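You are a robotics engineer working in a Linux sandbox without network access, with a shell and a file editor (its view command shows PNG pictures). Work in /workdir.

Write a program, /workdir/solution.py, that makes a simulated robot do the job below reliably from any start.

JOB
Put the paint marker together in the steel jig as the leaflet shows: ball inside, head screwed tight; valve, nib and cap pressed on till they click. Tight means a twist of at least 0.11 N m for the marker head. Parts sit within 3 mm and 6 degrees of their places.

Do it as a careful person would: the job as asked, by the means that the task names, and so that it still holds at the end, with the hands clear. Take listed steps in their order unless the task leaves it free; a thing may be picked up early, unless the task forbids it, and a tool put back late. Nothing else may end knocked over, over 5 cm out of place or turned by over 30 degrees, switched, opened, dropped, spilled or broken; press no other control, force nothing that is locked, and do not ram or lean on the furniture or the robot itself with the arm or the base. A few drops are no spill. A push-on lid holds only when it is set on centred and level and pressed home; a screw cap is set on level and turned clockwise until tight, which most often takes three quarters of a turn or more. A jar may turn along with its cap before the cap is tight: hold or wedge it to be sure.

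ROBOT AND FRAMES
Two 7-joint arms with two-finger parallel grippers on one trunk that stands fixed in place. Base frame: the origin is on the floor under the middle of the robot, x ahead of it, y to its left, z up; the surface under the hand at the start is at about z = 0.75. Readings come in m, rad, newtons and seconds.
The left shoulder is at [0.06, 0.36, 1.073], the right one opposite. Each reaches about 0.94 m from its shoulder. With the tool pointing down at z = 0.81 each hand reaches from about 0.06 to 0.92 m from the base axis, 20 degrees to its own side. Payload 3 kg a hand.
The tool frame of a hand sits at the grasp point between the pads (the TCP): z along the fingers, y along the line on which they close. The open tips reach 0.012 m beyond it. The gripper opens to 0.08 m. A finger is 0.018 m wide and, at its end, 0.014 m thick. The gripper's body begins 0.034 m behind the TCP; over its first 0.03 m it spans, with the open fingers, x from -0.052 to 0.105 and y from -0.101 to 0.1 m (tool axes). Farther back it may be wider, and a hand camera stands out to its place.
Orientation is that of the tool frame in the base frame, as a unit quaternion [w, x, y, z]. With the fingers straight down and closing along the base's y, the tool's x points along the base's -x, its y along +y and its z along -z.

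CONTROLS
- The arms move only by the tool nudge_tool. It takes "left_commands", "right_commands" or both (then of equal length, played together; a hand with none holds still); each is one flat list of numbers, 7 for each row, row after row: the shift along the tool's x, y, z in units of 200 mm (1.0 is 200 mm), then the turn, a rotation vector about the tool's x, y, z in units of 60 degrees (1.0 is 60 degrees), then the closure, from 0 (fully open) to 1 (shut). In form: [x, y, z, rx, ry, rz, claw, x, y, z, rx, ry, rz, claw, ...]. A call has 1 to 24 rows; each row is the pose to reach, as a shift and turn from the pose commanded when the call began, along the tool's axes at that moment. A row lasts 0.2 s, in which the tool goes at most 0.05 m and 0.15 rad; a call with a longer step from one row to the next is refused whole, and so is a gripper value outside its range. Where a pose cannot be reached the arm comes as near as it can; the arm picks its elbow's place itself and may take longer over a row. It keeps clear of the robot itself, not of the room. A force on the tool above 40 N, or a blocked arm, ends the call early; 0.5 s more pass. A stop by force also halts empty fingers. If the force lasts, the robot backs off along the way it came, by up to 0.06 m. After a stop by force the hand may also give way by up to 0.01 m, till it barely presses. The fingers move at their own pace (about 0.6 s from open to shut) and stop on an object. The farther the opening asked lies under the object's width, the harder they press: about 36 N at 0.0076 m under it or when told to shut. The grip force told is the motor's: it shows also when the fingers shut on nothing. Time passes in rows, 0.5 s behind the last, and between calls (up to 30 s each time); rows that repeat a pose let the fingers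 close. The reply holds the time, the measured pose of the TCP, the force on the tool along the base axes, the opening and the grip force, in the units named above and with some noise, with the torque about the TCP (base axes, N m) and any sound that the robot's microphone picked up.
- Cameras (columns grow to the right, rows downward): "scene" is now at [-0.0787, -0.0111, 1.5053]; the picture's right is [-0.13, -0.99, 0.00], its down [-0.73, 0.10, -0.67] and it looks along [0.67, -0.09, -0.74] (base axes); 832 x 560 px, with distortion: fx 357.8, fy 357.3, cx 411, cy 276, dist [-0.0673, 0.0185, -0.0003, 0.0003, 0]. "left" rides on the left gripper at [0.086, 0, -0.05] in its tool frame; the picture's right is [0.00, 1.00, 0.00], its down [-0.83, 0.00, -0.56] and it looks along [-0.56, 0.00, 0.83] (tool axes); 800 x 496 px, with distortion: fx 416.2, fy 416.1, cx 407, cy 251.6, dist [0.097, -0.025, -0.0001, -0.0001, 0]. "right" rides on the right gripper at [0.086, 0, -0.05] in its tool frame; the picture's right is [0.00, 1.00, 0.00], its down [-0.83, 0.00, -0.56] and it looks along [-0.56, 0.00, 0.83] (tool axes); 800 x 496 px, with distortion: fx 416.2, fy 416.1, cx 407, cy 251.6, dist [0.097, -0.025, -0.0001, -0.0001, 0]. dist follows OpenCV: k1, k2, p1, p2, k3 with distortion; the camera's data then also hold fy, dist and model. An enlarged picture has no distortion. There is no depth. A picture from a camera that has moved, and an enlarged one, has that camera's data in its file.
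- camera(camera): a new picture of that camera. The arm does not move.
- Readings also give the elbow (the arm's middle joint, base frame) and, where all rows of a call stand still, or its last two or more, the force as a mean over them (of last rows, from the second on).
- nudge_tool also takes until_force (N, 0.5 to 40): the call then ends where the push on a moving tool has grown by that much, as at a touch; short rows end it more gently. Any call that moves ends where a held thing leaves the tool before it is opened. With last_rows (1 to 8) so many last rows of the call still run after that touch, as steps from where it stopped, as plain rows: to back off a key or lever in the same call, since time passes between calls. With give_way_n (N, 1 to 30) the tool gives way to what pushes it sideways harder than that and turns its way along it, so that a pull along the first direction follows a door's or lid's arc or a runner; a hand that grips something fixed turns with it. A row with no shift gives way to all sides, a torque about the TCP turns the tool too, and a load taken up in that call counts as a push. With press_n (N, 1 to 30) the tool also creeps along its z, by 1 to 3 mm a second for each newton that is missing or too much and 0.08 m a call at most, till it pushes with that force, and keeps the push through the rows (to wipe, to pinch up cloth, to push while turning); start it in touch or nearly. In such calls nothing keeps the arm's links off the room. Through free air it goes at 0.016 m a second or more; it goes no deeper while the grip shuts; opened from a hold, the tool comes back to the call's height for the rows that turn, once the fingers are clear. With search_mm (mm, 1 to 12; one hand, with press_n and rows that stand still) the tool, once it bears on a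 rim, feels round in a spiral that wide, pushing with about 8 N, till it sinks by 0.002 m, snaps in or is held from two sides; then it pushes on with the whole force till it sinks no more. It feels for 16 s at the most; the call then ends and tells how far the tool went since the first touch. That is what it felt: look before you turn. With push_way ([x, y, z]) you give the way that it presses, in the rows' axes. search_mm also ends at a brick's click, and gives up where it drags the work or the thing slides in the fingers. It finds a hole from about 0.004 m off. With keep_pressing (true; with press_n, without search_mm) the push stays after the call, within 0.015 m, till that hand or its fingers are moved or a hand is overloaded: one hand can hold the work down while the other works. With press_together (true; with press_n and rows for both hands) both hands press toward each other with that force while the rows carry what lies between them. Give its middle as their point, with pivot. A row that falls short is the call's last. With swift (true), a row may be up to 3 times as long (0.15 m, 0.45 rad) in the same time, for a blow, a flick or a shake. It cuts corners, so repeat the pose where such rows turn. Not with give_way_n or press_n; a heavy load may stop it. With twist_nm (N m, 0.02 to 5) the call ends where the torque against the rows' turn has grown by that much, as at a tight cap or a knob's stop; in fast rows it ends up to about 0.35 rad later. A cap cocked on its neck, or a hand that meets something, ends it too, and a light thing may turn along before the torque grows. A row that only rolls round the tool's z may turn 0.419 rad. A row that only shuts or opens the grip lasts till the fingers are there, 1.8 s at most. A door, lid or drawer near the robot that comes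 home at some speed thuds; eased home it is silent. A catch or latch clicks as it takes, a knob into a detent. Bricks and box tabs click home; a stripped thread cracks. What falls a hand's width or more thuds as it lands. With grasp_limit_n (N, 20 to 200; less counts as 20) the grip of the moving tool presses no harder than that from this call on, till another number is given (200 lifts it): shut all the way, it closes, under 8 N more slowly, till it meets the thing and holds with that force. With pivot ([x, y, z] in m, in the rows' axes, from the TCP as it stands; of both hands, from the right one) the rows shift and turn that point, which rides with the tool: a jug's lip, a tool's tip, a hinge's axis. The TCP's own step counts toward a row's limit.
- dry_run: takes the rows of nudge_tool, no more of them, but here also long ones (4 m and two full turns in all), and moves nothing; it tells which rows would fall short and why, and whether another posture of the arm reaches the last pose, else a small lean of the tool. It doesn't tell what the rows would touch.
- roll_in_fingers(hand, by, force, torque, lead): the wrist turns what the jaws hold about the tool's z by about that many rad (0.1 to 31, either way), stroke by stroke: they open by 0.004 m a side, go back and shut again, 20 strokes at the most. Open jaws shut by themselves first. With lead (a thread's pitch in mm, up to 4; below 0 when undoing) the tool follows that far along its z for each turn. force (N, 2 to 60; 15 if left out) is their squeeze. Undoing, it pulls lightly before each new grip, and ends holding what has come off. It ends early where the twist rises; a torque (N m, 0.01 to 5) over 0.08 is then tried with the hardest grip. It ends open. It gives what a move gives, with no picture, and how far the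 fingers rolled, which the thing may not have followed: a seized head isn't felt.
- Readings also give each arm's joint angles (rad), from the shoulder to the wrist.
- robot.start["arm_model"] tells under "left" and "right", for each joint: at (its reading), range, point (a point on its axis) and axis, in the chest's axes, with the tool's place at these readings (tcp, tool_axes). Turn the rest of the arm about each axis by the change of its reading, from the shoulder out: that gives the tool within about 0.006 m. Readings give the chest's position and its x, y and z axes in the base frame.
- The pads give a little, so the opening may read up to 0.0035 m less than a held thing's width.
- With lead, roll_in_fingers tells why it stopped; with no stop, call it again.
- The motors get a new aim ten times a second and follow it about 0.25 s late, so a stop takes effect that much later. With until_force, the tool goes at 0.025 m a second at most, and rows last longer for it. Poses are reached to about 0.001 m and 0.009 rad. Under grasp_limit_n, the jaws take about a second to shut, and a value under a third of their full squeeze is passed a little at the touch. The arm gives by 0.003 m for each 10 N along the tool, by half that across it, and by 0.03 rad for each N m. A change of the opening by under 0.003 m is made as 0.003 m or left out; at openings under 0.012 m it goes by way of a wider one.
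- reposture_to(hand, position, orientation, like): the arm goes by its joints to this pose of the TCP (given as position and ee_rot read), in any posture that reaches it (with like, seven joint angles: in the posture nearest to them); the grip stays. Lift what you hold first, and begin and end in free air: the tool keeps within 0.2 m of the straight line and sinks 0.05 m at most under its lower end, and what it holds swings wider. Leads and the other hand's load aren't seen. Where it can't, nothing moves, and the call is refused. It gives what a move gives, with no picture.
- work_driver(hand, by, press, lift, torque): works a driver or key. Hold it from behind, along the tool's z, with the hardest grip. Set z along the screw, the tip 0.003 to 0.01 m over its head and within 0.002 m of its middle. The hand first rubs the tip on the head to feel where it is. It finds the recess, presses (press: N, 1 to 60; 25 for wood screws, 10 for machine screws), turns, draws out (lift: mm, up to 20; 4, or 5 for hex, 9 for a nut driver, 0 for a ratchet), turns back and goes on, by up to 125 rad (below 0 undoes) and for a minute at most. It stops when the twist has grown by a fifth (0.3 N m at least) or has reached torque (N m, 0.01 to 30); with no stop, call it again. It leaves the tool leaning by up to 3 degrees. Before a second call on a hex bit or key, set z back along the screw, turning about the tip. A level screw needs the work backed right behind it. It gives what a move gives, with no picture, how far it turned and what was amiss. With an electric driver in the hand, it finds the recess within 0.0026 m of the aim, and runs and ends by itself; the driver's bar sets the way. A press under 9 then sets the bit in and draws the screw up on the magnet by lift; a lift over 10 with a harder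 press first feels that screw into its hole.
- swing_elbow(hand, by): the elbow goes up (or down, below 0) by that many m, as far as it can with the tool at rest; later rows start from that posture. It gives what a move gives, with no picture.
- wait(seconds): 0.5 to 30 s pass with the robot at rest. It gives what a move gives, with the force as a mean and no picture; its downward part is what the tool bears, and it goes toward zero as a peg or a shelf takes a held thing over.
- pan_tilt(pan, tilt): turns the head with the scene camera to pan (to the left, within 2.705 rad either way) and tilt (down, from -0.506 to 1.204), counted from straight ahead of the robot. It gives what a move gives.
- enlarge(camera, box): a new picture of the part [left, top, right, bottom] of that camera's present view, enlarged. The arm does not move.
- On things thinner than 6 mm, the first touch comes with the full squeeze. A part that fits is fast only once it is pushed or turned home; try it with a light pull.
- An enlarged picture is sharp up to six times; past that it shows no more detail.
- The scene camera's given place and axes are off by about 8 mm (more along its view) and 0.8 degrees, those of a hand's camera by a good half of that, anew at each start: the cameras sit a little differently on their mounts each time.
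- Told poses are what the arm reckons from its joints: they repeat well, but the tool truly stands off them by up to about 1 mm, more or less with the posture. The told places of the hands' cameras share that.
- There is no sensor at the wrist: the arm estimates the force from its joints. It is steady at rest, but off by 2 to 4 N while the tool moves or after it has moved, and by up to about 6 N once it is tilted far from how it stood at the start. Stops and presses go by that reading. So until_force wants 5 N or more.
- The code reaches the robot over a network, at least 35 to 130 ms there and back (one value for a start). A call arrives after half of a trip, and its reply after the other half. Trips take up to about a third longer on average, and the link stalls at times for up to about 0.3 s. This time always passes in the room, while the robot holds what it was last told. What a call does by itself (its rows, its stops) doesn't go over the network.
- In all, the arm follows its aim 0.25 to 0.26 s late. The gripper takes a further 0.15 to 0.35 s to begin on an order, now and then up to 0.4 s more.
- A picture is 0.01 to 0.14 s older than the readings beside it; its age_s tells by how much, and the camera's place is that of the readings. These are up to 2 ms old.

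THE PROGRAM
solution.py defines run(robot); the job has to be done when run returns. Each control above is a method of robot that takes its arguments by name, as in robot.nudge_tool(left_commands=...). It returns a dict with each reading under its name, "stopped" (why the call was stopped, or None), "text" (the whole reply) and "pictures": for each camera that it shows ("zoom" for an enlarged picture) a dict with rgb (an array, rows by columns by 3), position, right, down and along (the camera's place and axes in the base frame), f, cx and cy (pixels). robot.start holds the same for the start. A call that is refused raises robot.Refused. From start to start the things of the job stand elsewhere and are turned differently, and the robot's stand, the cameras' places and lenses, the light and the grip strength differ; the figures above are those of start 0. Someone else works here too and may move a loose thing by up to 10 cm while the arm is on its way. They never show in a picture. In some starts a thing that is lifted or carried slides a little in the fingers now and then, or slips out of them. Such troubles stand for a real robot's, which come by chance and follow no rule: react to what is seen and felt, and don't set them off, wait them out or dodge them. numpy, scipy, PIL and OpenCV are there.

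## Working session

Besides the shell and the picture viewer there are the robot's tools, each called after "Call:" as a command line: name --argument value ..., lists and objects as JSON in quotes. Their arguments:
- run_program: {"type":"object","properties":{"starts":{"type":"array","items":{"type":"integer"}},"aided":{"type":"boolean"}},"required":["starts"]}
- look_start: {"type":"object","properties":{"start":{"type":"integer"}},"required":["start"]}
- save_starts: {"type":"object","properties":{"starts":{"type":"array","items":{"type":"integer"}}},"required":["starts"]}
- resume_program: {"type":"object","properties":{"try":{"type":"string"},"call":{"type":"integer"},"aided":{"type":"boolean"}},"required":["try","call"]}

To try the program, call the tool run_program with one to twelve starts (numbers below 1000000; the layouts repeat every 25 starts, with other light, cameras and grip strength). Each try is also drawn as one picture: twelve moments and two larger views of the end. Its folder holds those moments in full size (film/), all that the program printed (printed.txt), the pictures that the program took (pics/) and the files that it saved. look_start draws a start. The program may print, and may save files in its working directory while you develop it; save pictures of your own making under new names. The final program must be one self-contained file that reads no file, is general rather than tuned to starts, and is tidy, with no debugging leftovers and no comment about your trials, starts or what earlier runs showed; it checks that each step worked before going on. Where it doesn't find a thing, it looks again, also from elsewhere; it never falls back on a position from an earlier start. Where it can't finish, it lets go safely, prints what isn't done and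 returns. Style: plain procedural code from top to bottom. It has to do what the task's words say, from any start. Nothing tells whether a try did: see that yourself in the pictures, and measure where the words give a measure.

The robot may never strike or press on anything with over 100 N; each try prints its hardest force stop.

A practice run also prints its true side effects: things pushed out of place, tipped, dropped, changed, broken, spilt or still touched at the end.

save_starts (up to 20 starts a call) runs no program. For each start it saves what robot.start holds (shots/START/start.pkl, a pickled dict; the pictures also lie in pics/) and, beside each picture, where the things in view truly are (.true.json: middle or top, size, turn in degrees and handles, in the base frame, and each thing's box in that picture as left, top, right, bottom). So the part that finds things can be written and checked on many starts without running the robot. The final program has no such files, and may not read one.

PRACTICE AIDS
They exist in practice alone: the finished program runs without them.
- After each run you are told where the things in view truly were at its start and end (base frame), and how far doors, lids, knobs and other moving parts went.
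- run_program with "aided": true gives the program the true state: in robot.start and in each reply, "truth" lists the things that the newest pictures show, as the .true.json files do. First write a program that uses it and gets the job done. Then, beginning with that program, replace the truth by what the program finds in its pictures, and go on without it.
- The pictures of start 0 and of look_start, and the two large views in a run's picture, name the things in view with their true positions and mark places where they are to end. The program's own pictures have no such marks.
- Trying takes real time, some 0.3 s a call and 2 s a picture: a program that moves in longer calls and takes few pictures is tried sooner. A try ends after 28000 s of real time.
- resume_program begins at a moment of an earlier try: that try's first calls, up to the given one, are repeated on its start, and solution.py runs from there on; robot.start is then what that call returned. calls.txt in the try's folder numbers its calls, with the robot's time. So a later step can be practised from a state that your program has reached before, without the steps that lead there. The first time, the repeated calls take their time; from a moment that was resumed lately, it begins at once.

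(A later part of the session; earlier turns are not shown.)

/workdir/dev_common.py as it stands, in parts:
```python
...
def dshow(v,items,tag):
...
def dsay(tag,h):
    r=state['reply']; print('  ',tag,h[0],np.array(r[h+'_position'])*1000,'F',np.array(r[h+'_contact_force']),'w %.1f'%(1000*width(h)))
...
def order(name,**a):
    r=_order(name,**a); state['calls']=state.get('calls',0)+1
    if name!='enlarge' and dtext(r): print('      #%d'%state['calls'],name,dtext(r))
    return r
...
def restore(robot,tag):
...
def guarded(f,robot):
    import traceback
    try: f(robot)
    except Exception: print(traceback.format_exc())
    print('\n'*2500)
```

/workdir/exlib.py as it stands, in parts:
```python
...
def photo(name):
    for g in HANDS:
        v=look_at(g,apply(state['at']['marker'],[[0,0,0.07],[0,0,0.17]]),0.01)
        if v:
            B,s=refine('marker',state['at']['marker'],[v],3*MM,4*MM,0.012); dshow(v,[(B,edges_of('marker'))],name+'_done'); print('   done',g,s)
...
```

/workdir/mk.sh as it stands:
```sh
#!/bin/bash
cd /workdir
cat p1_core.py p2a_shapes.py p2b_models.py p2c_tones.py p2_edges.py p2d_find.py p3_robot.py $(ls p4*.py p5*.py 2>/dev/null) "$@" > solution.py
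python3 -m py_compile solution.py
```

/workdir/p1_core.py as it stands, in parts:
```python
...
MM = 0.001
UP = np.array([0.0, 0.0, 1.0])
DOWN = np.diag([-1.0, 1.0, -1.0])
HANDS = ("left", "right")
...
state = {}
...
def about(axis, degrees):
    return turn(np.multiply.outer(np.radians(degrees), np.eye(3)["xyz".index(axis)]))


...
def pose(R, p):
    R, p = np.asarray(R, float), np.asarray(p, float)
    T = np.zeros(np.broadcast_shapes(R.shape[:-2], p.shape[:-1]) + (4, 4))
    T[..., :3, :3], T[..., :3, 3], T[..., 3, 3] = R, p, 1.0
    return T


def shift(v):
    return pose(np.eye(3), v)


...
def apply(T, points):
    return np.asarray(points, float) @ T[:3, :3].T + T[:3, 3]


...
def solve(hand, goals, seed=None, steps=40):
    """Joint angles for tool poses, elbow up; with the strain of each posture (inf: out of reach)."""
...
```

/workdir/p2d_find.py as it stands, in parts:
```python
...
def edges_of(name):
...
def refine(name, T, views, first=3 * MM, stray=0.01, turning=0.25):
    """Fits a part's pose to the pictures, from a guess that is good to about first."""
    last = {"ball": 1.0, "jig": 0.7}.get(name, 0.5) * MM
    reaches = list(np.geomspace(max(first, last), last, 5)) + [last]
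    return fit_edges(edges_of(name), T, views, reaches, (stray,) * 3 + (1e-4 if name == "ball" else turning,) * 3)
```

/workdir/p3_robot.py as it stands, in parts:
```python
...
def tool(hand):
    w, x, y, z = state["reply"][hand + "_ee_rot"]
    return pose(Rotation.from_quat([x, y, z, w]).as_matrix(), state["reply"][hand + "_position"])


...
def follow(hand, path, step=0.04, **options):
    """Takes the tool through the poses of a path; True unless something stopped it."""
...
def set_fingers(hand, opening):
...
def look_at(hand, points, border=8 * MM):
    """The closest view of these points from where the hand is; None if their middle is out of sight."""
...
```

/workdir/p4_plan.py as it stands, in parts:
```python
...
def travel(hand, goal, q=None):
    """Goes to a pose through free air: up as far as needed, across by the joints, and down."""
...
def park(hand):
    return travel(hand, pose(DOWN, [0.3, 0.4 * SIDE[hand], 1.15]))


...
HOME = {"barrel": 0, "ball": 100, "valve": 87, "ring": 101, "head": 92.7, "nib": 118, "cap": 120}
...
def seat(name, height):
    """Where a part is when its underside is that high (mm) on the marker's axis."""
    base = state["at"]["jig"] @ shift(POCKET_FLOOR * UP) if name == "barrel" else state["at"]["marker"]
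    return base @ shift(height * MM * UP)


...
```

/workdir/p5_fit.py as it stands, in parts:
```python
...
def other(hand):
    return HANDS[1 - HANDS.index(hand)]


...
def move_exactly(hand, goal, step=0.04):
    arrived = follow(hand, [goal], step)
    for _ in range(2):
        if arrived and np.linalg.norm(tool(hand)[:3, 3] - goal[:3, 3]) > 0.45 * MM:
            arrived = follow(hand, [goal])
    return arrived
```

```bash
cd /workdir && cat p3_robot.py p4_plan.py
```

```text
# ------------------------------------------------------------ robot orders

def order(name, **arguments):
    reply = getattr(state["robot"], name)(**arguments)
    if "left_position" in reply:
        state["reply"] = reply
    return reply


def tool(hand):
    w, x, y, z = state["reply"][hand + "_ee_rot"]
    return pose(Rotation.from_quat([x, y, z, w]).as_matrix(), state["reply"][hand + "_position"])


def joints(hand):
    return np.array(state["reply"][hand + "_joint angles"])


def width(hand):
    return state["reply"][hand + "_grip_width"]


def between(a, b, step):
    """Poses on the straight way from a to b, b included, no more than step (m) and a row's turn apart."""
    way, swivel = b[:3, 3] - a[:3, 3], turn_vector(b[:3, :3] @ a[:3, :3].T)
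    n = int(max(np.linalg.norm(way) / step, np.linalg.norm(swivel) / 0.13)) + 1
    share = np.arange(1, n + 1)[:, None] / n
    return pose(turn(share * swivel) @ a[:3, :3], a[:3, 3] + share * way)


def nudge(hand, poses, **options):
    steps = inverse(tool(hand)) @ np.array(poses)
    rows = np.c_[steps[:, :3, 3] / 0.2, turn_vector(steps[:, :3, :3]) / np.radians(60),
                 np.full(len(steps), state["closure"][hand])]
    return order("nudge_tool", **{hand + "_commands": rows.ravel().tolist()}, **options)


def follow(hand, path, step=0.04, **options):
    """Takes the tool through the poses of a path; True unless something stopped it."""
    path = list(path)
    while path:
        rows, last = [], tool(hand)
        while path and len(rows) < 20:
            rows.append(between(last, path[0], step)[0])
            last = rows[-1]
            if np.allclose(last, path[0], atol=1e-6):
                path.pop(0)
        if nudge(hand, rows + rows[-1:], **options)["stopped"]:
            return False
        if np.linalg.norm(tool(hand)[:3, 3] - last[:3, 3]) > 0.01 or gap_angle(tool(hand), last) > 4:
            return False
    return True


def gap_angle(a, b):
    return np.degrees(np.linalg.norm(turn_vector(a[:3, :3] @ b[:3, :3].T)))


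def set_fingers(hand, opening):
    state["closure"][hand] = float(np.clip(1 - opening / 0.08, 0, 1))
    for _ in range(3):
        before = width(hand)
        nudge(hand, [tool(hand)])
        if abs(width(hand) - opening) < 1.5 * MM or abs(width(hand) - before) < 0.5 * MM:
            return


# ----------------------------------------------------------------- cameras

# Corners of a finger (mm; y from the face of its pad), and the stretches of edge between them.
FINGER = {"T": (6.35, 4.2, 12.25), "A": (8.1, 14.43, 11.43), "B": (8.3, 9.47, 10.82), "C": (8.45, 9.4, -4.72),
          "D": (8.3, 14.4, -4.67), "E": (8.67, 8.03, -4.9), "F": (-3.65, 8.0, -4.94), "G": (8.48, 15.6, -4.83),
          "H": (9.15, 19.56, -11.76)}
FINGER_EDGES = [("TB", 0, 0.9), ("BC", 0.12, 0.95), ("AD", 0.15, 0.95), ("EF", 0.1, 0.95), ("GH", 0.1, 0.95),
                ("CE", 0.25, 0.8), ("DG", 0.25, 0.8)]
FINGER_BLOCKS = [[(x, y, z) for x in (-9, 9) for y in (-0.5, 15) for z in (-5, 12.5)],
                 [(x, y, z) for x in (-10.5, 10.5) for y, z in ((7, -5), (16, -5), (5, -34), (28, -34), (22, -14))]]
FRAME = np.array([800, 496])


def on_finger(points, side, opening):
    return (np.array(points, float) * MM + [0, opening / 2, 0]) * [1, side, 1]


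def on_edge(pair, share):
    return (1 - share) * np.array(FINGER[pair[0]]) + share * np.array(FINGER[pair[1]])


def told_eye(picture):
    axes = np.array([picture["right"], picture["down"], picture["along"]]).T
    return pose(turn(turn_vector(axes)), picture["position"])


def eye_of(hand):
    return tool(hand) @ state["camera"][hand]["mount"]


def enlarge(hand, box):
    """A view of a box of a hand camera's picture, with the fingers masked."""
    camera = state["camera"][hand]
    picture = order("enlarge", camera=hand, box=[int(round(edge)) for edge in box])["pictures"]["zoom"]
    lens = {"eye": camera["mount"], "f": picture["f"], "centre": np.array([picture["cx"], picture["cy"]])}
    free = np.ones(picture["rgb"].shape[:2], np.float32)
    for side in (-1, 1):
        for block in FINGER_BLOCKS:
            corners = project(lens, on_finger(block, side, width(hand)))
            cv2.fillConvexPoly(free, cv2.convexHull(np.round(corners).astype(np.int32)), 0)
    return make_view(picture["rgb"] * camera["gain"], eye_of(hand), lens["f"], lens["centre"], free)


def look_at(hand, points, border=8 * MM):
    """The closest view of these points from where the hand is; None if their middle is out of sight."""
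    camera = state["camera"][hand]
    seen = apply(inverse(eye_of(hand)), points)
    xy = seen[:, :2] / np.maximum(seen[:, 2:], 0.02)
    pixels = camera["centre"] + camera["f"] * xy * (1 + camera["bend"] * np.minimum((xy ** 2).sum(1, keepdims=True), 1))
    centre = (pixels.min(0) + pixels.max(0)) / 2
    if np.any(centre < 0) or np.any(centre > FRAME):
        return None
    size = np.ptp(pixels, axis=0) + 2 * border * camera["f"] / seen[:, 2].mean()
    size = FRAME * np.clip((size / FRAME).max(), 1 / 6, 1)
    corner = np.clip(centre - size / 2, 0, FRAME - size)
    return enlarge(hand, np.r_[corner, corner + size])


def finger_edges(T, view, reach):
    return segments([on_finger([on_edge(pair, a), on_edge(pair, b)], side, view["opening"])
                     for side in (-1, 1) for pair, a, b in FINGER_EDGES], 0.5 * MM)


def calibrate(hand, picture, start_tool):
    """Finds how the camera truly sits on the hand, and its colour cast, from the fingers in its picture."""
    told = inverse(start_tool) @ told_eye(picture)
    camera = {"mount": told, "gain": np.float32(1 / 255), "f": picture["f"],
              "centre": np.array([picture["cx"], picture["cy"]]), "bend": picture.get("dist", [0])[0]}
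    state["camera"][hand] = camera
    views = []
    for opening, sides in ((0.08, [-1]), (0.08, [1]), (0.012, [-1, 1])):
        set_fingers(hand, opening)
        corners = np.vstack([on_finger(list(FINGER.values()), side, width(hand)) for side in sides])
        view = look_at(hand, apply(tool(hand), corners), 9 * MM)
        views.append(dict(view, eye=told, opening=width(hand), free=np.ones_like(view["free"]), sides=sides))
    set_fingers(hand, 0.08)
    borders = [(on_edge("BC", share), (0, 0.9, 0)) for share in np.linspace(0.06, 0.94, 5)]
    borders += [(on_edge("EF", share), (0, 0.7, 0)) for share in (0.12, 0.3)] + [((8.3, 6.5, 10.9), (0, 0, 1.1))]
    places, lighter = np.array(borders).transpose(1, 0, 2)
    shifts = np.stack(np.meshgrid(*[np.arange(-14, 14.1, 0.7) * MM] * 3), -1).reshape(-1, 1, 3)
    score = -20 * (shifts ** 2).sum((1, 2))
    for view in views:
        grey = cv2.GaussianBlur(view["rgb"].mean(2), (0, 0), view["f"] / 260)
        for side, sign in [(side, sign) for side in view["sides"] for sign in (-1, 1)]:
            pixels = project(view, shifts + on_finger(places + sign * lighter, side, view["opening"]))
            score += sign * np.concatenate([sample(grey, some).mean(1) for some in np.array_split(pixels, 4)])
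    T, support = fit_edges(finger_edges, shift(shifts[score.argmax(), 0]), views,
                           np.array([1.0, 0.8, 0.5, 0.4, 0.3, 0.3]) * MM, (0.003,) * 3 + (0.006,) * 3)
    camera["mount"] = inverse(T) @ told
    flank = np.linspace(on_edge("BC", 0.2), on_edge("BC", 0.8), 20) + [0, 2.5, 0]
    white = np.mean([np.median(sample(view["rgb"], project(view, apply(T, on_finger(flank, side, view["opening"])))), 0)
                     for view in views for side in view["sides"]], 0)
    camera["gain"] = (white.mean() / white / 255).astype(np.float32)
    return support


# --------------------------------------------------------------- clearance

def post(radius, height, half=(0, 0)):
    return [solid([(0, 0), (radius, 0), (radius, height), (0, height)], "board", half)]


# What stands on and round the board, from the middle of its underside, with how much it may be grazed (m).
WORKPLACE = [
    (shift([0, 0, -0.002]), post(0.01, 8, (155, 90)), 0.0),
    (shift([-0.062, 0.049, 0]), post(12.5, 22), 1.5 * MM),
    (shift([0.0785, 0.0545, 0]), post(8.5, 17), 1.5 * MM),
    (shift([0.133, 0.022, 0]), post(13.5, 21), 1.5 * MM),
    (pose(about("x", 27.0), [0.02, -0.35, -0.03]), post(10, 320, (210, 55)), -0.01),
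    (shift([-0.162, -0.261, 0]), post(38, 46), -0.008),
    (shift([0.378, -0.101, 0]), post(45, 90), -0.008),
    (shift([0.365, -0.315, 0]), post(120, 130), -0.008),
    (shift([0.73, 0, 0]), post(10, 150, (300, 600)), -0.008),
]
LEAST_GAP = 2.6 * MM


def grid(xs, ys, zs, radius):
    points = np.stack(np.meshgrid(xs, ys, zs), -1).reshape(-1, 3)
    return np.c_[points, np.full(len(points), radius)] * MM


def gripper(opening):
    """The hand as balls (x, y, z, radius) in the tool's frame."""
    finger = np.vstack([grid(np.linspace(-9, 9, 5), [0, 7, 14.5], [12.5, 8, 3.5, -1, -5], 0),
                        grid([-8, 0, 8], [11, 16], [-12], 3), grid([-8, 0, 8], [10, 21], [-20, -28], 4)])
    fingers = [(finger + [0, opening / 2, 0, 0]) * [1, side, 1, 1] for side in (-1, 1)]
    across = np.linspace(-93, 93, 12)
    body = [grid([-16, 0, 16], across, [-42], 10), grid([-43, 43], across, [-53], 11),
            grid([-30, 30], [-90, 90], [-75, -100], 22), grid([-36], [-45, 0, 45], [-85], 20),
            grid([62], np.linspace(-45, 45, 5), [-55], 13), grid([79], np.linspace(-45, 45, 5), [-61], 13),
            grid([96], np.linspace(-45, 45, 5), [-69], 13), grid([85], [-30, 30], [-95], 30),
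            grid([0], [0], [-110, -160, -210], 65)]
    return np.vstack(fingers + body)


def arm_balls(hand, q):
    """The forearm and wrist as balls, for rows of joint angles."""
    points = forward(hand, q)[1]
    share = np.linspace(0, 1, 5)[:, None]
    centres = points[:, None, 3] * (1 - share) + points[:, None, 4] * share
    return np.concatenate([centres, np.full(centres.shape[:2] + (1,), 0.1)], 2)


def carried(poses, balls):
    centres = np.einsum("nij,kj->nki", poses[:, :3, :3], balls[:, :3]) + poses[:, None, :3, 3]
    return np.concatenate([centres, np.broadcast_to(balls[:, 3:], centres.shape[:2] + (1,))], 2)


def obstacles(wanted=None):
    things = [(state["board"] @ T, shape, graze) for T, shape, graze in WORKPLACE] if "board" in state else []
    return things + [(T, SHAPES[name], 2.2 * MM * (name == wanted)) for name, T in state["at"].items()]


def clearance(balls, things):
    """For each row of balls, the least gap to the table and the things; up to 5 cm."""
    gaps = np.minimum(balls[..., 2] - balls[..., 3] - TABLE_Z + 2 * MM, 0.05)
    for T, shape, graze in things:
        local = apply(inverse(T), balls[..., :3])
        extent = np.abs(surface(shape)).max(0)
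        near = np.all(np.abs(local) < extent + 0.05 + balls[..., 3:], -1)
        gaps[near] = np.minimum(gaps[near], distance(shape, local[near]) - balls[near][:, 3] + graze)
    return gaps.min(1)


def arm_clearance(hand, q):
    """Gaps of the forearm to the things, and of the whole arm to the other arm."""
    other = HANDS[1 - HANDS.index(hand)]
    coarse = grid([0, 50], [-45, 45], [-70], 70)
    own, others = (np.concatenate([arm_balls(h, angles), carried(forward(h, angles)[0], coarse)], 1)
                   for h, angles in ((hand, q), (other, joints(other)[None])))
    apart = np.linalg.norm(own[:, :, None, :3] - others[0, :, :3], axis=3) - own[:, :, None, 3] - others[0, :, 3]
    return np.minimum(clearance(own[:, :5], obstacles()), apart.min((1, 2)))


# ------------------------------------------------------------------ travel

def hull(hand):
    """The hand with what it holds, as balls."""
    balls = gripper(width(hand))
    if state["held"].get(hand):
        name, in_hand = state["held"][hand]
        points = apply(in_hand, surface(SHAPES[name])[::5])
        balls = np.vstack([balls, np.c_[points, np.zeros(len(points))]])
    return balls


def glide(hand, q, goal):
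    """Goes by the joints to a posture and its pose, in legs short enough to keep to the planned way."""
    first = joints(hand)
    legs = int(np.max(np.abs(q - first) * [1.3, 2, 1.3, 2, 1.3, 1.3, 0.3])) + 1
    for leg in range(1, legs + 1):
        like = first + (q - first) * leg / legs
        T = goal if leg == legs else forward(hand, like[None])[0][0]
        x, y, z, w = Rotation.from_matrix(T[:3, :3]).as_quat()
        try:
            if order("reposture_to", hand=hand, position=T[:3, 3].tolist(), orientation=[w, x, y, z],
                     like=like.tolist())["stopped"]:
                return False
        except state["robot"].Refused:
            if not follow(hand, forward(hand, np.linspace(joints(hand), like, 12))[0][1:]):
                return False
    return True


def travel(hand, goal, q=None):
    """Goes to a pose through free air: up as far as needed, across by the joints, and down."""
    if q is None:
        q = solve(hand, goal[None])[0][0]
    balls, things, best = hull(hand), obstacles(), None
    for height in (0, 0.93, 0.98, 1.03, 1.08, 1.14, 1.2, 1.28):
        ends = np.array([tool(hand), goal])
        raised = ends[:, 2, 3] < height
        ends[raised, 2, 3] = height
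        high = np.array([joints(hand), q])
        if raised.any():
            high[raised] = solve(hand, ends[raised], high[raised], 15)[0]
            ends[raised] = forward(hand, high[raised])[0]
        way = np.linspace(*high, int(np.abs(high[1] - high[0]).max() / 0.05) + 3)
        gap = min(clearance(carried(forward(hand, way)[0], balls), things).min(), arm_clearance(hand, way).min())
        if best is None or gap > best[0] + 2 * MM:
            best = (gap, ends, high, raised)
        if gap > 0.03:
            break
    gap, ends, high, raised = best
    if gap < 5 * MM or (raised[0] and not follow(hand, [ends[0]])):
        return False
    if np.abs(high[1] - joints(hand)).max() < 0.15:
        return follow(hand, [ends[1], goal])
    return glide(hand, high[1], ends[1]) and (not raised[1] or follow(hand, [goal]))


def park(hand):
    return travel(hand, pose(DOWN, [0.3, 0.4 * SIDE[hand], 1.15]))


# ------------------------------------------------------- choosing the grasp

# Height of the pads' lowest corner on each part, and the part's width there (mm).
HOLD = {"barrel": (58, 28), "ball": (1, 12.7), "valve": (14.8, 12), "ring": (1, 21), "head": (7, 31.4),
        "nib": (18, 15), "cap": (16, 28.7)}
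# Height of each part's underside over the barrel's: where it first meets the marker, and where it is home (mm).
MOUTH = {"barrel": 24, "ball": 101, "valve": 99, "ring": 113, "head": 110, "nib": 135, "cap": 150}
HOME = {"barrel": 0, "ball": 100, "valve": 87, "ring": 101, "head": 92.7, "nib": 118, "cap": 120}
POCKET_FLOOR = 12 * MM
PAD_MIDDLE = 3.75 * MM
PLAY = 4.5 * MM
STAND_OFF = 0.08


def settled(name, T):
    """The same pose with the freedom that the part's symmetry leaves taken out."""
    if name == "ball":
        return shift(middle(name, T) - HEIGHT[name] / 2 * UP)
    if name == "ring" and T[2, 2] < 0:
        T = flipped(name, T)
    if name in ("jig", "barrel"):
        return T
    y = unit(np.cross(T[:3, 2], UP if abs(T[2, 2]) < 0.98 else [1.0, 0, 0]))
    return pose(np.array([np.cross(y, T[:3, 2]), y, T[:3, 2]]).T, T[:3, 3])


def span(name, spin):
    return (46 if name == "barrel" and spin % 180 == 90 else HOLD[name][1]) * MM


def grasps(name):
    """Ways to hold a part: the tool's pose in the part's frame, the kind of hold, its spin and its cost."""
    ways = []
    for lean in (-90, -75, -60, -50, -40, -30, -15, 0, 15, 30, 45, 60, 75, 90):
        low = HOLD[name][0] - 3 * (name == "ring" and abs(lean) > 30)
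        height = low + 9 * abs(np.sin(np.radians(lean))) + 8.75 * np.cos(np.radians(lean))
        for aside in (-5, -2.5, 0, 2.5, 5):
            R = about("y", float(lean)) @ DOWN
            kind = pose(R, np.array([aside, 0, height]) * MM - PAD_MIDDLE * R[:, 2])
            cost = 0.5 * (aside / 5) ** 2 + 0.5 * abs(lean) / 45 + 0.4 * (lean > 0) + 0.5 * (lean > 30)
            for spin in range(0, 360, 90 if name == "barrel" else 15):
                ways.append((pose(about("z", float(spin)), [0, 0, 0]) @ kind, (lean, aside), spin, cost))
    return ways


def penalty(gap):
    return np.where(gap < LEAST_GAP, np.inf, 0.8 * np.maximum(0, 1 - gap / (8 * MM)) ** 2 + 0.2 * (1 - gap / 0.05))


def hand_cost(poses, opening, things, backs):
    """How near the hand comes to things at these poses and on the way to them along its fingers."""
    gaps = np.full(len(poses), 0.05)
    for back in backs:
        free = gaps >= LEAST_GAP
        if free.any():
            gaps[free] = np.minimum(gaps[free], clearance(carried(poses[free] @ shift(-back * UP), gripper(opening)), things))
    return penalty(gaps)


def arm_cost(hand, poses, before):
    """Cost of the arm's postures at these poses and at those before them, with the latter postures."""
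    q, strain = solve(hand, poses)
    q_before, strain_before = solve(hand, before, q, 12)
    return strain + 0.5 * strain_before + penalty(arm_clearance(hand, q) / 2), q_before


def seat(name, height):
    """Where a part is when its underside is that high (mm) on the marker's axis."""
    base = state["at"]["jig"] @ shift(POCKET_FLOOR * UP) if name == "barrel" else state["at"]["marker"]
    return base @ shift(height * MM * UP)


def fittings(name, grasp, opening, hands):
    """For each hand, the best way to fit the part that it holds like this: cost, turn of the part, posture."""
    turns = pose(about("z", np.arange(0, 360, 180.0 if name == "barrel" else 15.0)), [0, 0, 0])
    home = seat(name, HOME[name] + 4 * (name == "ring")) @ turns @ grasp
    things = [thing for thing in obstacles("marker") if thing[1] is not SHAPES[name]]
    cost = hand_cost(home, opening, things, (0, 0.03))
    free = np.flatnonzero(np.isfinite(cost))
    best = {hand: (np.inf, None, None) for hand in hands}
    for hand in hands if len(free) else ():
        more, q = arm_cost(hand, home[free], seat(name, MOUTH[name] + 12) @ turns[free] @ grasp)
        k = np.argmin(cost[free] + more)
        best[hand] = (cost[free][k] + more[k], turns[free][k], q[k])
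    return best


def pickings(name):
    """Feasible ways to pick a part where it lies, the cheapest first."""
    T = state["at"][name]
    ways = [way for way in grasps(name) if (T @ way[0])[2, 2] < -0.55 and abs((T @ way[0])[2, 1]) < 0.55]
    poses = T @ np.array([way[0] for way in ways])
    openings = np.array([span(name, way[2]) + 2 * PLAY for way in ways])
    cost = np.array([way[3] for way in ways]) + 2 * poses[:, 2, 1] ** 2
    for opening in set(openings):
        same = openings == opening
        cost[same] += hand_cost(poses[same], opening, obstacles(name), (0, 0.008, 0.02, 0.04))
    free = np.flatnonzero(np.isfinite(cost))
    found = []
    for hand in HANDS if len(free) else ():
        more, q = arm_cost(hand, poses[free], poses[free] @ shift(-STAND_OFF * UP))
        found += [{"hand": hand, "grasp": ways[k][0], "kind": ways[k][1], "spin": ways[k][2], "pose": poses[k],
                   "opening": openings[k], "cost": cost[k] + extra, "q": angles}
                  for k, extra, angles in zip(free, more, q) if np.isfinite(extra)]
    return sorted(found, key=lambda way: way["cost"])


def choose(name):
    """The best way to pick a part from which the same hand can fit it; None if there is none."""
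    best, least, known = None, np.inf, {}
    for way in pickings(name):
        if way["cost"] > least:
            break
        kind = (way["kind"], way["spin"] % 180 * (name == "barrel"))
        if kind not in known:
            known[kind] = fittings(name, way["grasp"], way["opening"], HANDS)
        near = gap_angle(tool(way["hand"]), way["pose"]) < 6
        total = way["cost"] + known[kind][way["hand"]][0] + 0.4 * (not near)
        if total < least:
            best, least = dict(way, total=total), total
    return best
```

```bash
cd /workdir && cat p5_fit.py dev_common.py exlib.py ex4.py
```

```text
# --------------------------------------------------------- lining a part up

def other(hand):
    return HANDS[1 - HANDS.index(hand)]


def force(hand):
    return np.array(state["reply"][hand + "_contact_force"])


def held_pose(hand):
    return tool(hand) @ state["held"][hand][1]


def stack(name):
    """Adds a part to the model of the marker."""
    bodies = [solid(body["profile"] / MM, body["tone"], body["half"] / MM, body["creased"], HOME[name])
              for body in SHAPES[name]]
    SHAPES["marker"] = LOOKS["marker"] = bodies if name == "barrel" else SHAPES["marker"] + bodies


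def masked(view, blocks, border):
    """The view without the outlines of these sets of points, widened by border (m)."""
    free = view["free"].copy()
    for points in blocks:
        outer = cv2.convexHull(np.round(project(view, points)).astype(np.int32))
        reach = border * view["f"] / np.linalg.norm(points.mean(0) - view["eye"][:3, 3])
        cv2.polylines(cv2.fillConvexPoly(free, outer, 0), [outer], True, 0, max(1, int(2 * reach)))
    return dict(view, free=free)


def watch(hand, point):
    """Sets the other hand where its camera sees the point from another side than this hand's does."""
    watcher = other(hand)
    azimuth, rise = (a.ravel() for a in np.meshgrid(np.arange(0, 360, 12.0), [14.0, 24.0, 34.0]))
    out = (about("z", azimuth) @ about("y", -rise))[:, :, 0]
    R = about("z", azimuth + 180) @ about("y", rise - 44) @ DOWN
    poses = pose(R, point + 0.36 * out - R @ state["camera"][watcher]["mount"][:3, 3])
    own = eye_of(hand)[:3, 3] - point
    apart = np.abs((azimuth - np.degrees(np.arctan2(own[1], own[0])) + 90) % 180 - 90)
    q, strain = solve(watcher, poses)
    sight = np.pad(point + np.linspace(0.035, 0.35, 32)[:, None] * out[:, None], ((0, 0), (0, 0), (0, 1)))
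    balls = np.vstack([carried(tool(hand)[None], gripper(width(hand)))[0], arm_balls(hand, joints(hand)[None])[0]])
    open_way = (np.linalg.norm(sight[:, :, None, :3] - balls[:, :3], axis=3) - balls[:, 3]).min((1, 2))
    gap = np.minimum(clearance(carried(poses, gripper(0.08)), obstacles()), arm_clearance(watcher, q))
    cost = strain + ((apart - 60) / 25) ** 2 + np.abs(rise - 24) / 30 + 2 * np.maximum(0, 1 - open_way / 0.02)
    cost[(gap < 0.035) | (open_way < 4 * MM) | (clearance(sight, obstacles()) < 4 * MM) | (apart < 25)] = np.inf
    k = np.argmin(cost)
    return np.isfinite(cost[k]) and travel(watcher, poses[k], q[k])


def sighting(hand, viewer):
    """The poses of the held part and of what takes it, as one camera sees them, and how sure that is."""
    name, part = state["held"][hand][0], held_pose(hand)
    target = "jig" if name == "barrel" else "marker"
    base, body = state["at"][target], apply(part, surface(SHAPES[name]))
    around = apply(base, surface(LOOKS[target]))
    if target == "marker":
        around = np.vstack([apply(base, np.mean(label_edges(UP + [0, 1, 0])[0], 0) * UP), around[around[:, 2] > base[2, 3] + 0.08]])
    view = look_at(viewer, np.vstack([body, around]), 4 * MM)
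    if view is None:
        return part, base, 0.0
    near = np.sign(apply(inverse(tool(hand)), view["eye"][:3, 3])[1])
    fingers = [apply(tool(hand), on_finger(block, near, width(hand))) for block in FINGER_BLOCKS] * (viewer != hand)
    seen, sure = refine(target, base, [masked(view, fingers + [body], 2.5 * MM)], 4 * MM, 4 * MM, 0.012)
    drift = apply(seen @ inverse(base), part[:3, 3]) - part[:3, 3]
    view = masked(view, [points + drift for points in fingers], 1.0 * MM)
    part, surer = refine(name, shift(drift * (viewer != hand)) @ part, [view], 3 * MM, 3 * MM, 0.06)
    dshow(view, [(part, edges_of(name)), (seen, edges_of(target))], name + '_' + viewer); print('      sight', viewer, '%.2f %.2f' % (sure, surer), drift * 1000, (part[:3, 3] - apply(seen, MOUTH[name] * MM * UP)) * 1000, np.degrees(part[:3, 2] - seen[:3, 2]))  #DEV
    return part, seen, min(sure, surer)


def weight(way, along):
    """Trust in a measure that is good across a line of sight, and only that share of it along the line."""
    return np.eye(3) - (1 - along) * np.outer(unit(way), unit(way))


def measure(hand, watched):
    """Brings the held part's pose in the hand and the marker's up to date, from one or both cameras."""
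    name = state["held"][hand][0]
    part, base, sure = sighting(hand, hand)
    state["at"]["jig" if name == "barrel" else "marker"] = base
    state["held"][hand] = (name, inverse(tool(hand)) @ part)
    if watched:
        part_seen, base_seen, sure = sighting(hand, other(hand))
        if sure > 0.25:
            own, side = (part[:3, 3] - eye_of(viewer)[:3, 3] for viewer in (hand, other(hand)))
            moved = base @ inverse(base_seen) @ part_seen
            place = np.linalg.solve(weight(own, 0.02) + weight(side, 0.0),
                                    weight(side, 0.0) @ (moved[:3, 3] - part[:3, 3]))
            flat = [1, 1, 0]
            lean = np.linalg.solve(weight(own * flat, 0.03) + weight(side * flat, 0.03),
                                   weight(side * flat, 0.03) @ (moved[:3, 2] - part[:3, 2]))
            print('      fused', place * 1000, np.degrees(lean))  #DEV
            part = pose(swing(part[:3, 2], part[:3, 2] + lean) @ part[:3, :3], part[:3, 3] + place)
            state["held"][hand] = (name, inverse(tool(hand)) @ part)


def lined_up(hand, height):
    """The tool's pose at which the held part stands on the marker's axis with its underside that high (mm)."""
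    name, in_hand = state["held"][hand]
    part, goal = held_pose(hand), seat(name, height)
    R = swing(part[:3, 2], goal[:3, 2]) @ part[:3, :3]
    if name == "barrel":
        R = goal[:3, :3] @ about("z", 180.0 * (part[:3, 0] @ goal[:3, 0] < 0))
    return pose(R, goal[:3, 3]) @ inverse(in_hand)


def offset(hand):
    """Where the held part's underside is, in mm from the foot of the marker's axis."""
    return apply(inverse(seat(state["held"][hand][0], 0)), held_pose(hand)[:3, 3]) / MM


def move_exactly(hand, goal, step=0.04):
    arrived = follow(hand, [goal], step)
    for _ in range(2):
        if arrived and np.linalg.norm(tool(hand)[:3, 3] - goal[:3, 3]) > 0.45 * MM:
            arrived = follow(hand, [goal])
    return arrived


import pickle, json, time
np.set_printoptions(precision=2, suppress=True, linewidth=200)
FULL={'jig':'steel jig','barrel':'marker barrel','ball':'mixing ball','valve':'marker valve','ring':'yellow flow ring','head':'marker head','nib':'marker nib','cap':'marker cap','board':'paint marker board'}
def dshow(v,items,tag):
    im=np.clip(v['rgb'][...,::-1]*255,0,255).astype(np.uint8).copy()
    im[v['free']<0.5]//=2
    for T,ed in items:
        e=ed(T,v,0.0005)
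        for u,t in zip(project(v,apply(T,e[0])),e[3]):
            if abs(u).max()<5000: cv2.circle(im,tuple(int(x) for x in np.round(u*8)),8,(0,255,0) if t else (0,0,255),-1,cv2.LINE_AA,3)
    state['nshow']=state.get('nshow',0)+1
    pickle.dump(dict(rgb=cv2.imencode('.png',np.clip(v['rgb']*170,0,255).astype(np.uint8))[1],free=cv2.imencode('.png',v['free'].astype(np.uint8))[1],eye=v['eye'],f=v['f'],centre=v['centre'],poses=[T for T,e in items],tools={h:tool(h) for h in HANDS},widths={h:width(h) for h in HANDS},at=state['at'],held=state['held'],board=state.get('board')),open('v%03d_%s.pkl'%(state['nshow'],tag),'wb'))
    cv2.putText(im,'%d %s'%(state['nshow'],tag),(5,20),0,0.7,(255,255,0),2)
    cv2.imwrite('d%03d_%s.jpg'%(state['nshow'],tag),im)
def dtext(r): return [l for l in r['text'].split('\n') if l and not l.startswith(('left_','right_','time','chest','head pan','left joints','right joints','stops so'))] or ''
def dsay(tag,h):
    r=state['reply']; print('  ',tag,h[0],np.array(r[h+'_position'])*1000,'F',np.array(r[h+'_contact_force']),'w %.1f'%(1000*width(h)))
_order=order
def order(name,**a):
    r=_order(name,**a); state['calls']=state.get('calls',0)+1
    if name!='enlarge' and dtext(r): print('      #%d'%state['calls'],name,dtext(r))
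    return r
def save(tag): pickle.dump({k:v for k,v in state.items() if k not in('robot','reply')},open(tag+'.pkl','wb')); print('SAVED',tag,state['calls'])
def restore(robot,tag):
    import glob
    best=None
    for f in sorted(glob.glob('/workdir/runs/*/%s.pkl'%tag)):
        s=pickle.load(open(f,'rb'))
        if 'sig' in s and np.abs(s['sig']-np.r_[robot.start['left_position'],robot.start['right_position']]).max()<0.002: best=s
    state.update(best); state.update(robot=robot,reply=robot.start); HOME.update(state.get('HOME',{}))
    for n in state['done']:
        if n!='ball': stack(n)
def save(tag):
    state['HOME']={n:HOME[n] for n in state['done']}
    state['sig']=np.r_[state['reply']['left_position'],state['reply']['right_position']]
    pickle.dump({k:v for k,v in state.items() if k not in('robot','reply')},open(tag+'.pkl','wb')); print('SAVED',tag,state['calls'])
def guarded(f,robot):
    import traceback
    try: f(robot)
    except Exception: print(traceback.format_exc())
    print('\n'*2500)
def rested(name,T,view,down=0.0):
    pts=apply(T,surface(SHAPES[name])); on=np.all(np.abs(apply(inverse(state['board']),pts)[:,:2])<[0.153,0.088],1)
    gap=(pts[:,2]-np.where(on,BOARD_Z,TABLE_Z)).min()
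    way=unit(view['eye'][:3,3]-T[:3,3])
    if not down: print('   floor gap %.1f'%(gap*1000))
    return shift(way/way[2]*np.clip(-gap,-down,0.004+down))@T
def relook(hand,name):
    T=state['at'][name]
    v=look_at(hand,apply(T,surface(SHAPES[name])),10*MM)
    c=[T]+[G for s,G in guesses(name,v,project(v,middle(name,T)),0.012)[:2]]
    if name in('cap','nib'): c.append(flipped(name,T))
    r=[refine(name,G,[v],4*MM) for G in c]; print('   relook',name,np.array([x[1] for x in r]))
    T,s=max(r,key=lambda x:x[1]); dshow(v,[(T,edges_of(name))],name)
    state['at'][name]=settled(name,rested(name,T,v)); print('   at',middle(name,state['at'][name])*1000,T[:3,2])
def fetch(name):
    for g in HANDS:
        if tool(g)[2,3]<1.1: park(g)
    w=choose(name)
    for k in range(3):
        h=w['hand']; print(name,h,w['kind'],w['spin'],round(w['total'],2))
        set_fingers(h,0.08)
        print('   travel',travel(h,w['pose']@shift(-STAND_OFF*UP),w['q']))
        relook(h,name); w=choose(name)
        if w['hand']==h and gap_angle(tool(h),w['pose'])<10: break
    set_fingers(h,w['opening'])
    follow(h,[w['pose']@shift(-0.045*UP),w['pose']@shift(-0.012*UP)]); move_exactly(h,w['pose'],0.004); dsay('at grasp',h); print('   goal',w['pose'][:3,3]*1000)
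    set_fingers(h,0); dsay('gripped',h); print('   grip force',state['reply'][h+'_grip_force'])
    state['held'][h]=(name,inverse(tool(h))@state['at'].pop(name))
    follow(h,[shift(0.04*UP)@tool(h)],0.015); dsay('lifted',h)
    return w
def bring(name,w):
    h=w['hand']; G=inverse(state['held'][h][1])
    c,tn,q=fittings(name,w['grasp'],w['opening'],[h])[h]
    print('   travel',c,travel(h,seat(name,MOUTH[name]+25)@tn@G,q))
    if name!='ball':
        measure(h,False); move_exactly(h,lined_up(h,MOUTH[name]+7))
        ok=watch(h,held_pose(h)[:3,3]); print('   watch',ok)
        measure(h,ok); move_exactly(h,lined_up(h,MOUTH[name]+4)); measure(h,ok)
    move_exactly(h,lined_up(h,MOUTH[name]+2))
def descend(h,name,low,step,fmax):
    F0=force(h); ax=seat(name,0)[:3,2]; out=[]
    for k in range(50):
        F=force(h)-F0; lat=F-ax*(F@ax); L=offset(h)
        if F@ax<3 and np.linalg.norm(lat)<3: c=-0.5*seat(name,0)[:3,:2]@L[:2]*MM
        else: c=unit(lat)*max(0,np.linalg.norm(lat)-1.5)*0.25*MM
        r=nudge(h,[shift(c-ax*step*MM)@tool(h)]*3); F=force(h)-F0; L=offset(h)
        print('      %.1f %.1f %.1f  F %.0f %.0f %.1f'%(*L,*F))
        if F@ax>fmax or L[2]<low or r['stopped'] or 'snap' in r['text'] or 'click' in r['text']: break
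def release(h,name,w):
    T=held_pose(h); set_fingers(h,w['opening']); state['held'].pop(h); state['done'].append(name)
    if name=='barrel': state['at']['marker']=T
    if name!='ball': stack(name)
    follow(h,[tool(h)@shift(-0.06*UP)],0.02); set_fingers(h,0.08)
    photo(name)
def photo(name):
    for g in HANDS:
        v=look_at(g,apply(state['at']['marker'],[[0,0,0.07],[0,0,0.17]]),0.01)
        if v:
            B,s=refine('marker',state['at']['marker'],[v],3*MM,4*MM,0.012); dshow(v,[(B,edges_of('marker'))],name+'_done'); print('   done',g,s)
def inspect(hand,name,point,play):
    r=np.linalg.norm(surface(SHAPES[name])-HEIGHT[name]/2*UP,axis=1).max()
    v=look_at(hand,point+r*np.vstack([np.eye(3),-np.eye(3)]),play)
    c=[T for s,T in guesses(name,v,project(v,point),play)[:3]]
    if name in('cap','nib') or (name=='barrel' and c[0][2,2]<0.5): c.append(flipped(name,c[0]))
    T,s=max((refine(name,T,[v],4*MM) for T in c),key=lambda x:x[1])
    return settled(name,rested(name,T,v,0.005)),s
def begin(robot):
    state.update(robot=robot,reply=robot.start,closure={h:0.0 for h in HANDS},camera={},at={},held={},done=[]); load_arms(robot.start)
    tr={t['name']:t for t in robot.start['truth']}
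    for h in HANDS: calibrate(h,robot.start['pictures'][h],tool(h))
    state['board']=shift(tr[FULL['board']]['centre'][:2]+[0.75])
    follow('right',[pose(DOWN,[0.3,-0.4,1.15])])
    travel('left',pose(about('x',-8.)@about('y',18.)@DOWN,[0.50,0.13,1.24]))
    for n in SHAPES:
        P=np.array(tr[FULL[n]]['centre']); T,s=inspect('left',n,P,0.01); state['at'][n]=T
        print(n,round(s,2),(middle(n,T)-P)*1000,T[:3,2])
    park('left'); save('s0')
def main(robot):
    begin(robot)
    for name,low,step,fmax in (('barrel',-4,4,6),('ball',102,1,5),('valve',80,2.5,30),('ring',98,2.5,6),('head',85,2.5,6)):
        w=fetch(name); bring(name,w); descend(w['hand'],name,low,step,fmax); release(w['hand'],name,w); save(name)
def run(robot): guarded(main,robot)
```

```bash
cd /workdir && cat > ex5.py <<'EOF'
def topgrip(hand,height):
    turns=pose(about('z',np.arange(0,360,15.0)),[0,0,0])
    poses=seat('head',height)@turns@pose(DOWN,[0,0,0])
    q,strain=solve(hand,poses)
    k=np.argmin(strain+np.abs(q[:,6]-state['arm'][hand]['range'][6].mean())*0.3)
    return poses[k],q[k],strain[k]
def main(robot):
    restore(robot,'head')
    for g in HANDS: print(g,tool(g)[:3,3],state['arm'][g]['range'][6])
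    best={g:topgrip(g,HOME['head']+24) for g in HANDS}
    h=min(HANDS,key=lambda g:best[g][2]); P,q,s=best[h]
    park(other(h))
    print(h,s,travel(h,P@shift(-0.07*UP),q))
    v=look_at(h,apply(state['at']['marker'],[[0,0,0.05],[0,0,0.15]]),0.02)
    B,s=refine('marker',state['at']['marker'],[v],3*MM,4*MM,0.012); dshow(v,[(B,edges_of('marker'))],'pre'); print(s,(B[:3,3]-state['at']['marker'][:3,3])*1000)
    set_fingers(h,0.042)
    move_exactly(h,P,0.01); dsay('at',h)
    for k in range(3):
        r=order('roll_in_fingers',hand=h,by=6.0,force=15,torque=0.2,lead=2.0); dsay('rolled',h); print([x for x in r if x not in state['reply'] or 1]); print(r['text'])
        if 'twist' in r['text'] or r['stopped']: break
    follow(h,[tool(h)@shift(-0.07*UP)],0.02)
    photo('head')
def run(robot): guarded(main,robot)
EOF
./mk.sh dev_common.py exlib.py ex5.py
```

```text
(no output)
```

Call:
resume_program --try "016_start10" --call 258

```text
start 10: the program ran to its end; ended at 416 s after 16 calls; force stops 0; side effects: none; picture: runs/017_start10/film.png
truly, at the start (base frame, m): steel jig middle [0.63, -0.09, 0.776], turned -180.0 degrees; marker barrel middle [0.742, -0.103, 0.807], turned 104.0 degrees; mixing ball middle [0.522, 0.005, 0.764], turned 179.0 degrees; yellow flow ring middle [0.763, 0.012, 0.762], turned -72.0 degrees; marker valve middle [0.653, -0.019, 0.771], turned -160.0 degrees; marker head middle [0.546, 0.149, 0.766], turned -83.0 degrees; marker nib middle [0.465, 0.048, 0.757], turned 128.0 degrees; marker cap middle [0.502, -0.125, 0.772], turned 31.0 degrees; paint marker leaflet middle [0.65, -0.448, 0.883], turned -180.0 degrees; purple tape roll middle [0.468, -0.311, 0.772], turned 0.0 degrees; paint marker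 board middle [0.63, -0.05, 0.761], turned -180.0 degrees
truly, at the end (base frame, m): steel jig middle [0.63, -0.09, 0.776], turned 180.0 degrees; marker barrel middle [0.631, -0.09, 0.819], turned -1.0 degrees; yellow flow ring middle [0.631, -0.09, 0.876], turned -74.0 degrees; marker valve middle [0.631, -0.09, 0.87], turned -43.0 degrees; marker head middle [0.631, -0.09, 0.88], turned 2.0 degrees; marker nib middle [0.465, 0.048, 0.757], turned 128.0 degrees; marker cap middle [0.503, -0.123, 0.773], turned 60.0 degrees; paint marker board middle [0.63, -0.05, 0.761], turned -180.0 degrees; purple tape roll middle [0.468, -0.311, 0.772], turned 0.0 degrees; paint marker leaflet middle [0.65, -0.448, 0.883], turned -180.0 degrees; webcam middle [1.008, -0.151, 0.794], turned 0.0 degrees
```

```bash
cd /workdir && grep -v '^$' runs/017_start10/printed.txt | cut -c1-600 | head -70; tail -20 runs/017_start10/calls.txt | cut -c1-200; ls runs/017_start10
```

```text
left [0.61 0.15 0.97] [-3.65  2.08]
right [ 0.67 -0.12  0.92] [-3.65  2.08]
right 1.1804800738497732e-07 True
0.5283425615752707 [-0.05  1.01 -1.44]
   at r [630.4 -90.5 886.7] F [ 1.3 -1.6  0.8] w 41.6
      #270 roll_in_fingers ['fingers rolled: 6.004', 'strokes: 3']
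   rolled r [629.6 -90.3 884.8] F [ 2.1 -0.8  0.2] w 48.8
['stopped', 'text', 'time', 'left_position', 'left_ee_rot', 'left_contact_force', 'left_mean force', 'left_wrist_torque', 'left_grip_width', 'left_grip_force', 'left_joint angles', 'left_elbow', 'right_position', 'right_ee_rot', 'right_contact_force', 'right_mean force', 'right_wrist_torque', 'right_grip_width', 'right_grip_force', 'right_joint angles', 'right_elbow', 'chest position', 'chest axes', 'head pan, tilt', 'fingers rolled', 'strokes', 'pictures']
time: 354.4
left_position: [0.3002, 0.4003, 1.1503]
left_ee_rot: [-0.002, 0.001, 1.0, -0.001]
left_contact_force: [-0.1, 1.1, -0.2]
left_mean force: [0.28, 1.0, -0.19]
left_wrist_torque: [-0.17, 0.12, -0.04]
left_grip_width: 0.0795
left_grip_force: 0.1
left_joint angles: [-0.159, -1.049, -0.007, 2.69, -0.003, 1.504, -0.162]
left_elbow: [-0.17, 0.3239, 1.302]
right_position: [0.6296, -0.0903, 0.8848]
right_ee_rot: [0.003, 0.702, 0.712, 0.003]
right_contact_force: [2.1, -0.8, 0.2]
right_mean force: [2.11, -0.76, 0.13]
right_wrist_torque: [0.09, 0.25, 0.01]
right_grip_width: 0.0488
right_grip_force: 0.2
right_joint angles: [0.761, 0.504, -0.339, 1.909, 0.229, 0.759, 1.854]
right_elbow: [0.2391, -0.228, 1.3121]
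chest position: [-0.0002, 0.0001, 1.0732]
chest axes: [[1.0, 0.0, 0.0], [0.0, 1.0, 0.0], [0.0, 0.0, 1.0]]
head pan, tilt: [0.112, 0.871]
fingers rolled: 6.004
strokes: 3
      #271 roll_in_fingers ['fingers rolled: 6.004', 'strokes: 3']
   rolled r [629.5 -90.8 883.2] F [ 0.3 -1.2  0.5] w 48.8
['stopped', 'text', 'time', 'left_position', 'left_ee_rot', 'left_contact_force', 'left_mean force', 'left_wrist_torque', 'left_grip_width', 'left_grip_force', 'left_joint angles', 'left_elbow', 'right_position', 'right_ee_rot', 'right_contact_force', 'right_mean force', 'right_wrist_torque', 'right_grip_width', 'right_grip_force', 'right_joint angles', 'right_elbow', 'chest position', 'chest axes', 'head pan, tilt', 'fingers rolled', 'strokes', 'pictures']
time: 384.4
left_position: [0.3004, 0.4001, 1.1503]
left_ee_rot: [-0.002, 0.001, 1.0, -0.001]
left_contact_force: [1.1, 0.5, -0.5]
left_mean force: [0.97, 0.32, -0.34]
left_wrist_torque: [0.07, 0.28, -0.31]
left_grip_width: 0.0795
left_grip_force: 0.3
left_joint angles: [-0.157, -1.049, -0.007, 2.69, -0.003, 1.503, -0.162]
left_elbow: [-0.17, 0.3239, 1.302]
right_position: [0.6295, -0.0908, 0.8832]
right_ee_rot: [0.004, 0.596, 0.803, 0.001]
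right_contact_force: [0.3, -1.2, 0.5]
right_mean force: [0.51, -0.87, 0.79]
right_wrist_torque: [0.08, 0.06, -0.06]
right_grip_width: 0.0488
right_grip_force: 0.0
right_joint angles: [0.749, 0.506, -0.326, 1.908, 0.22, 0.759, 1.578]
right_elbow: [0.24, -0.2289, 1.312]
chest position: [-0.0002, 0.0001, 1.0732]
chest axes: [[1.0, 0.0, 0.0], [0.0, 1.0, 0.0], [0.0, 0.0, 1.0]]
head pan, tilt: [0.112, 0.871]
fingers rolled: 6.004
strokes: 3
      #272 roll_in_fingers ['fingers rolled: 6.004', 'strokes: 3']
   rolled r [629.2 -90.4 881.6] F [ 0.6 -1.1 -0.2] w 48.8
['stopped', 'text', 'time', 'left_position', 'left_ee_rot', 'left_contact_force', 'left_mean force', 'left_wrist_torque', 'left_grip_width', 'left_grip_force', 'left_joint angles', 'left_elbow', 'right_position', 'right_ee_rot', 'right_contact_force', 'right_mean force', 'right_wrist_torque', 'right_grip_width', 'right_grip_force', 'right_joint angles', 'right_elbow', 'chest position', 'chest axes', 'head pan, tilt', 'fingers rolled', 'strokes', 'pictures']
time: 413.9
left_position: [0.3004, 0.4001, 1.1503]
left_ee_rot: [-0.002, 0.001, 1.0, -0.001]
left_contact_force: [0.9, 0.7, -0.4]
left_mean force: [0.89, 0.6, -0.42]
left_wrist_torque: [0.03, 0.19, -0.32]
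left_grip_width: 0.0795
left_grip_force: 0.1
255 317.0 s nudge_tool
256 318.2 s nudge_tool
257 318.3 s enlarge
258 318.7 s enlarge
259 320.3 s reposture_to
260 321.9 s reposture_to
261 323.4 s reposture_to
262 324.7 s nudge_tool
263 326.6 s reposture_to
264 328.4 s reposture_to
265 329.4 s nudge_tool
266 329.5 s enlarge
267 330.9 s nudge_tool
268 333.0 s nudge_tool
269 334.0 s nudge_tool
270 354.4 s roll_in_fingers
271 384.4 s roll_in_fingers
272 413.9 s roll_in_fingers
273 415.5 s nudge_tool
274 415.6 s enlarge
calls.txt
d034_pre.jpg
d035_head_done.jpg
film
film.png
pics
printed.txt
solution.py
v034_pre.pkl
v035_head_done.pkl
```

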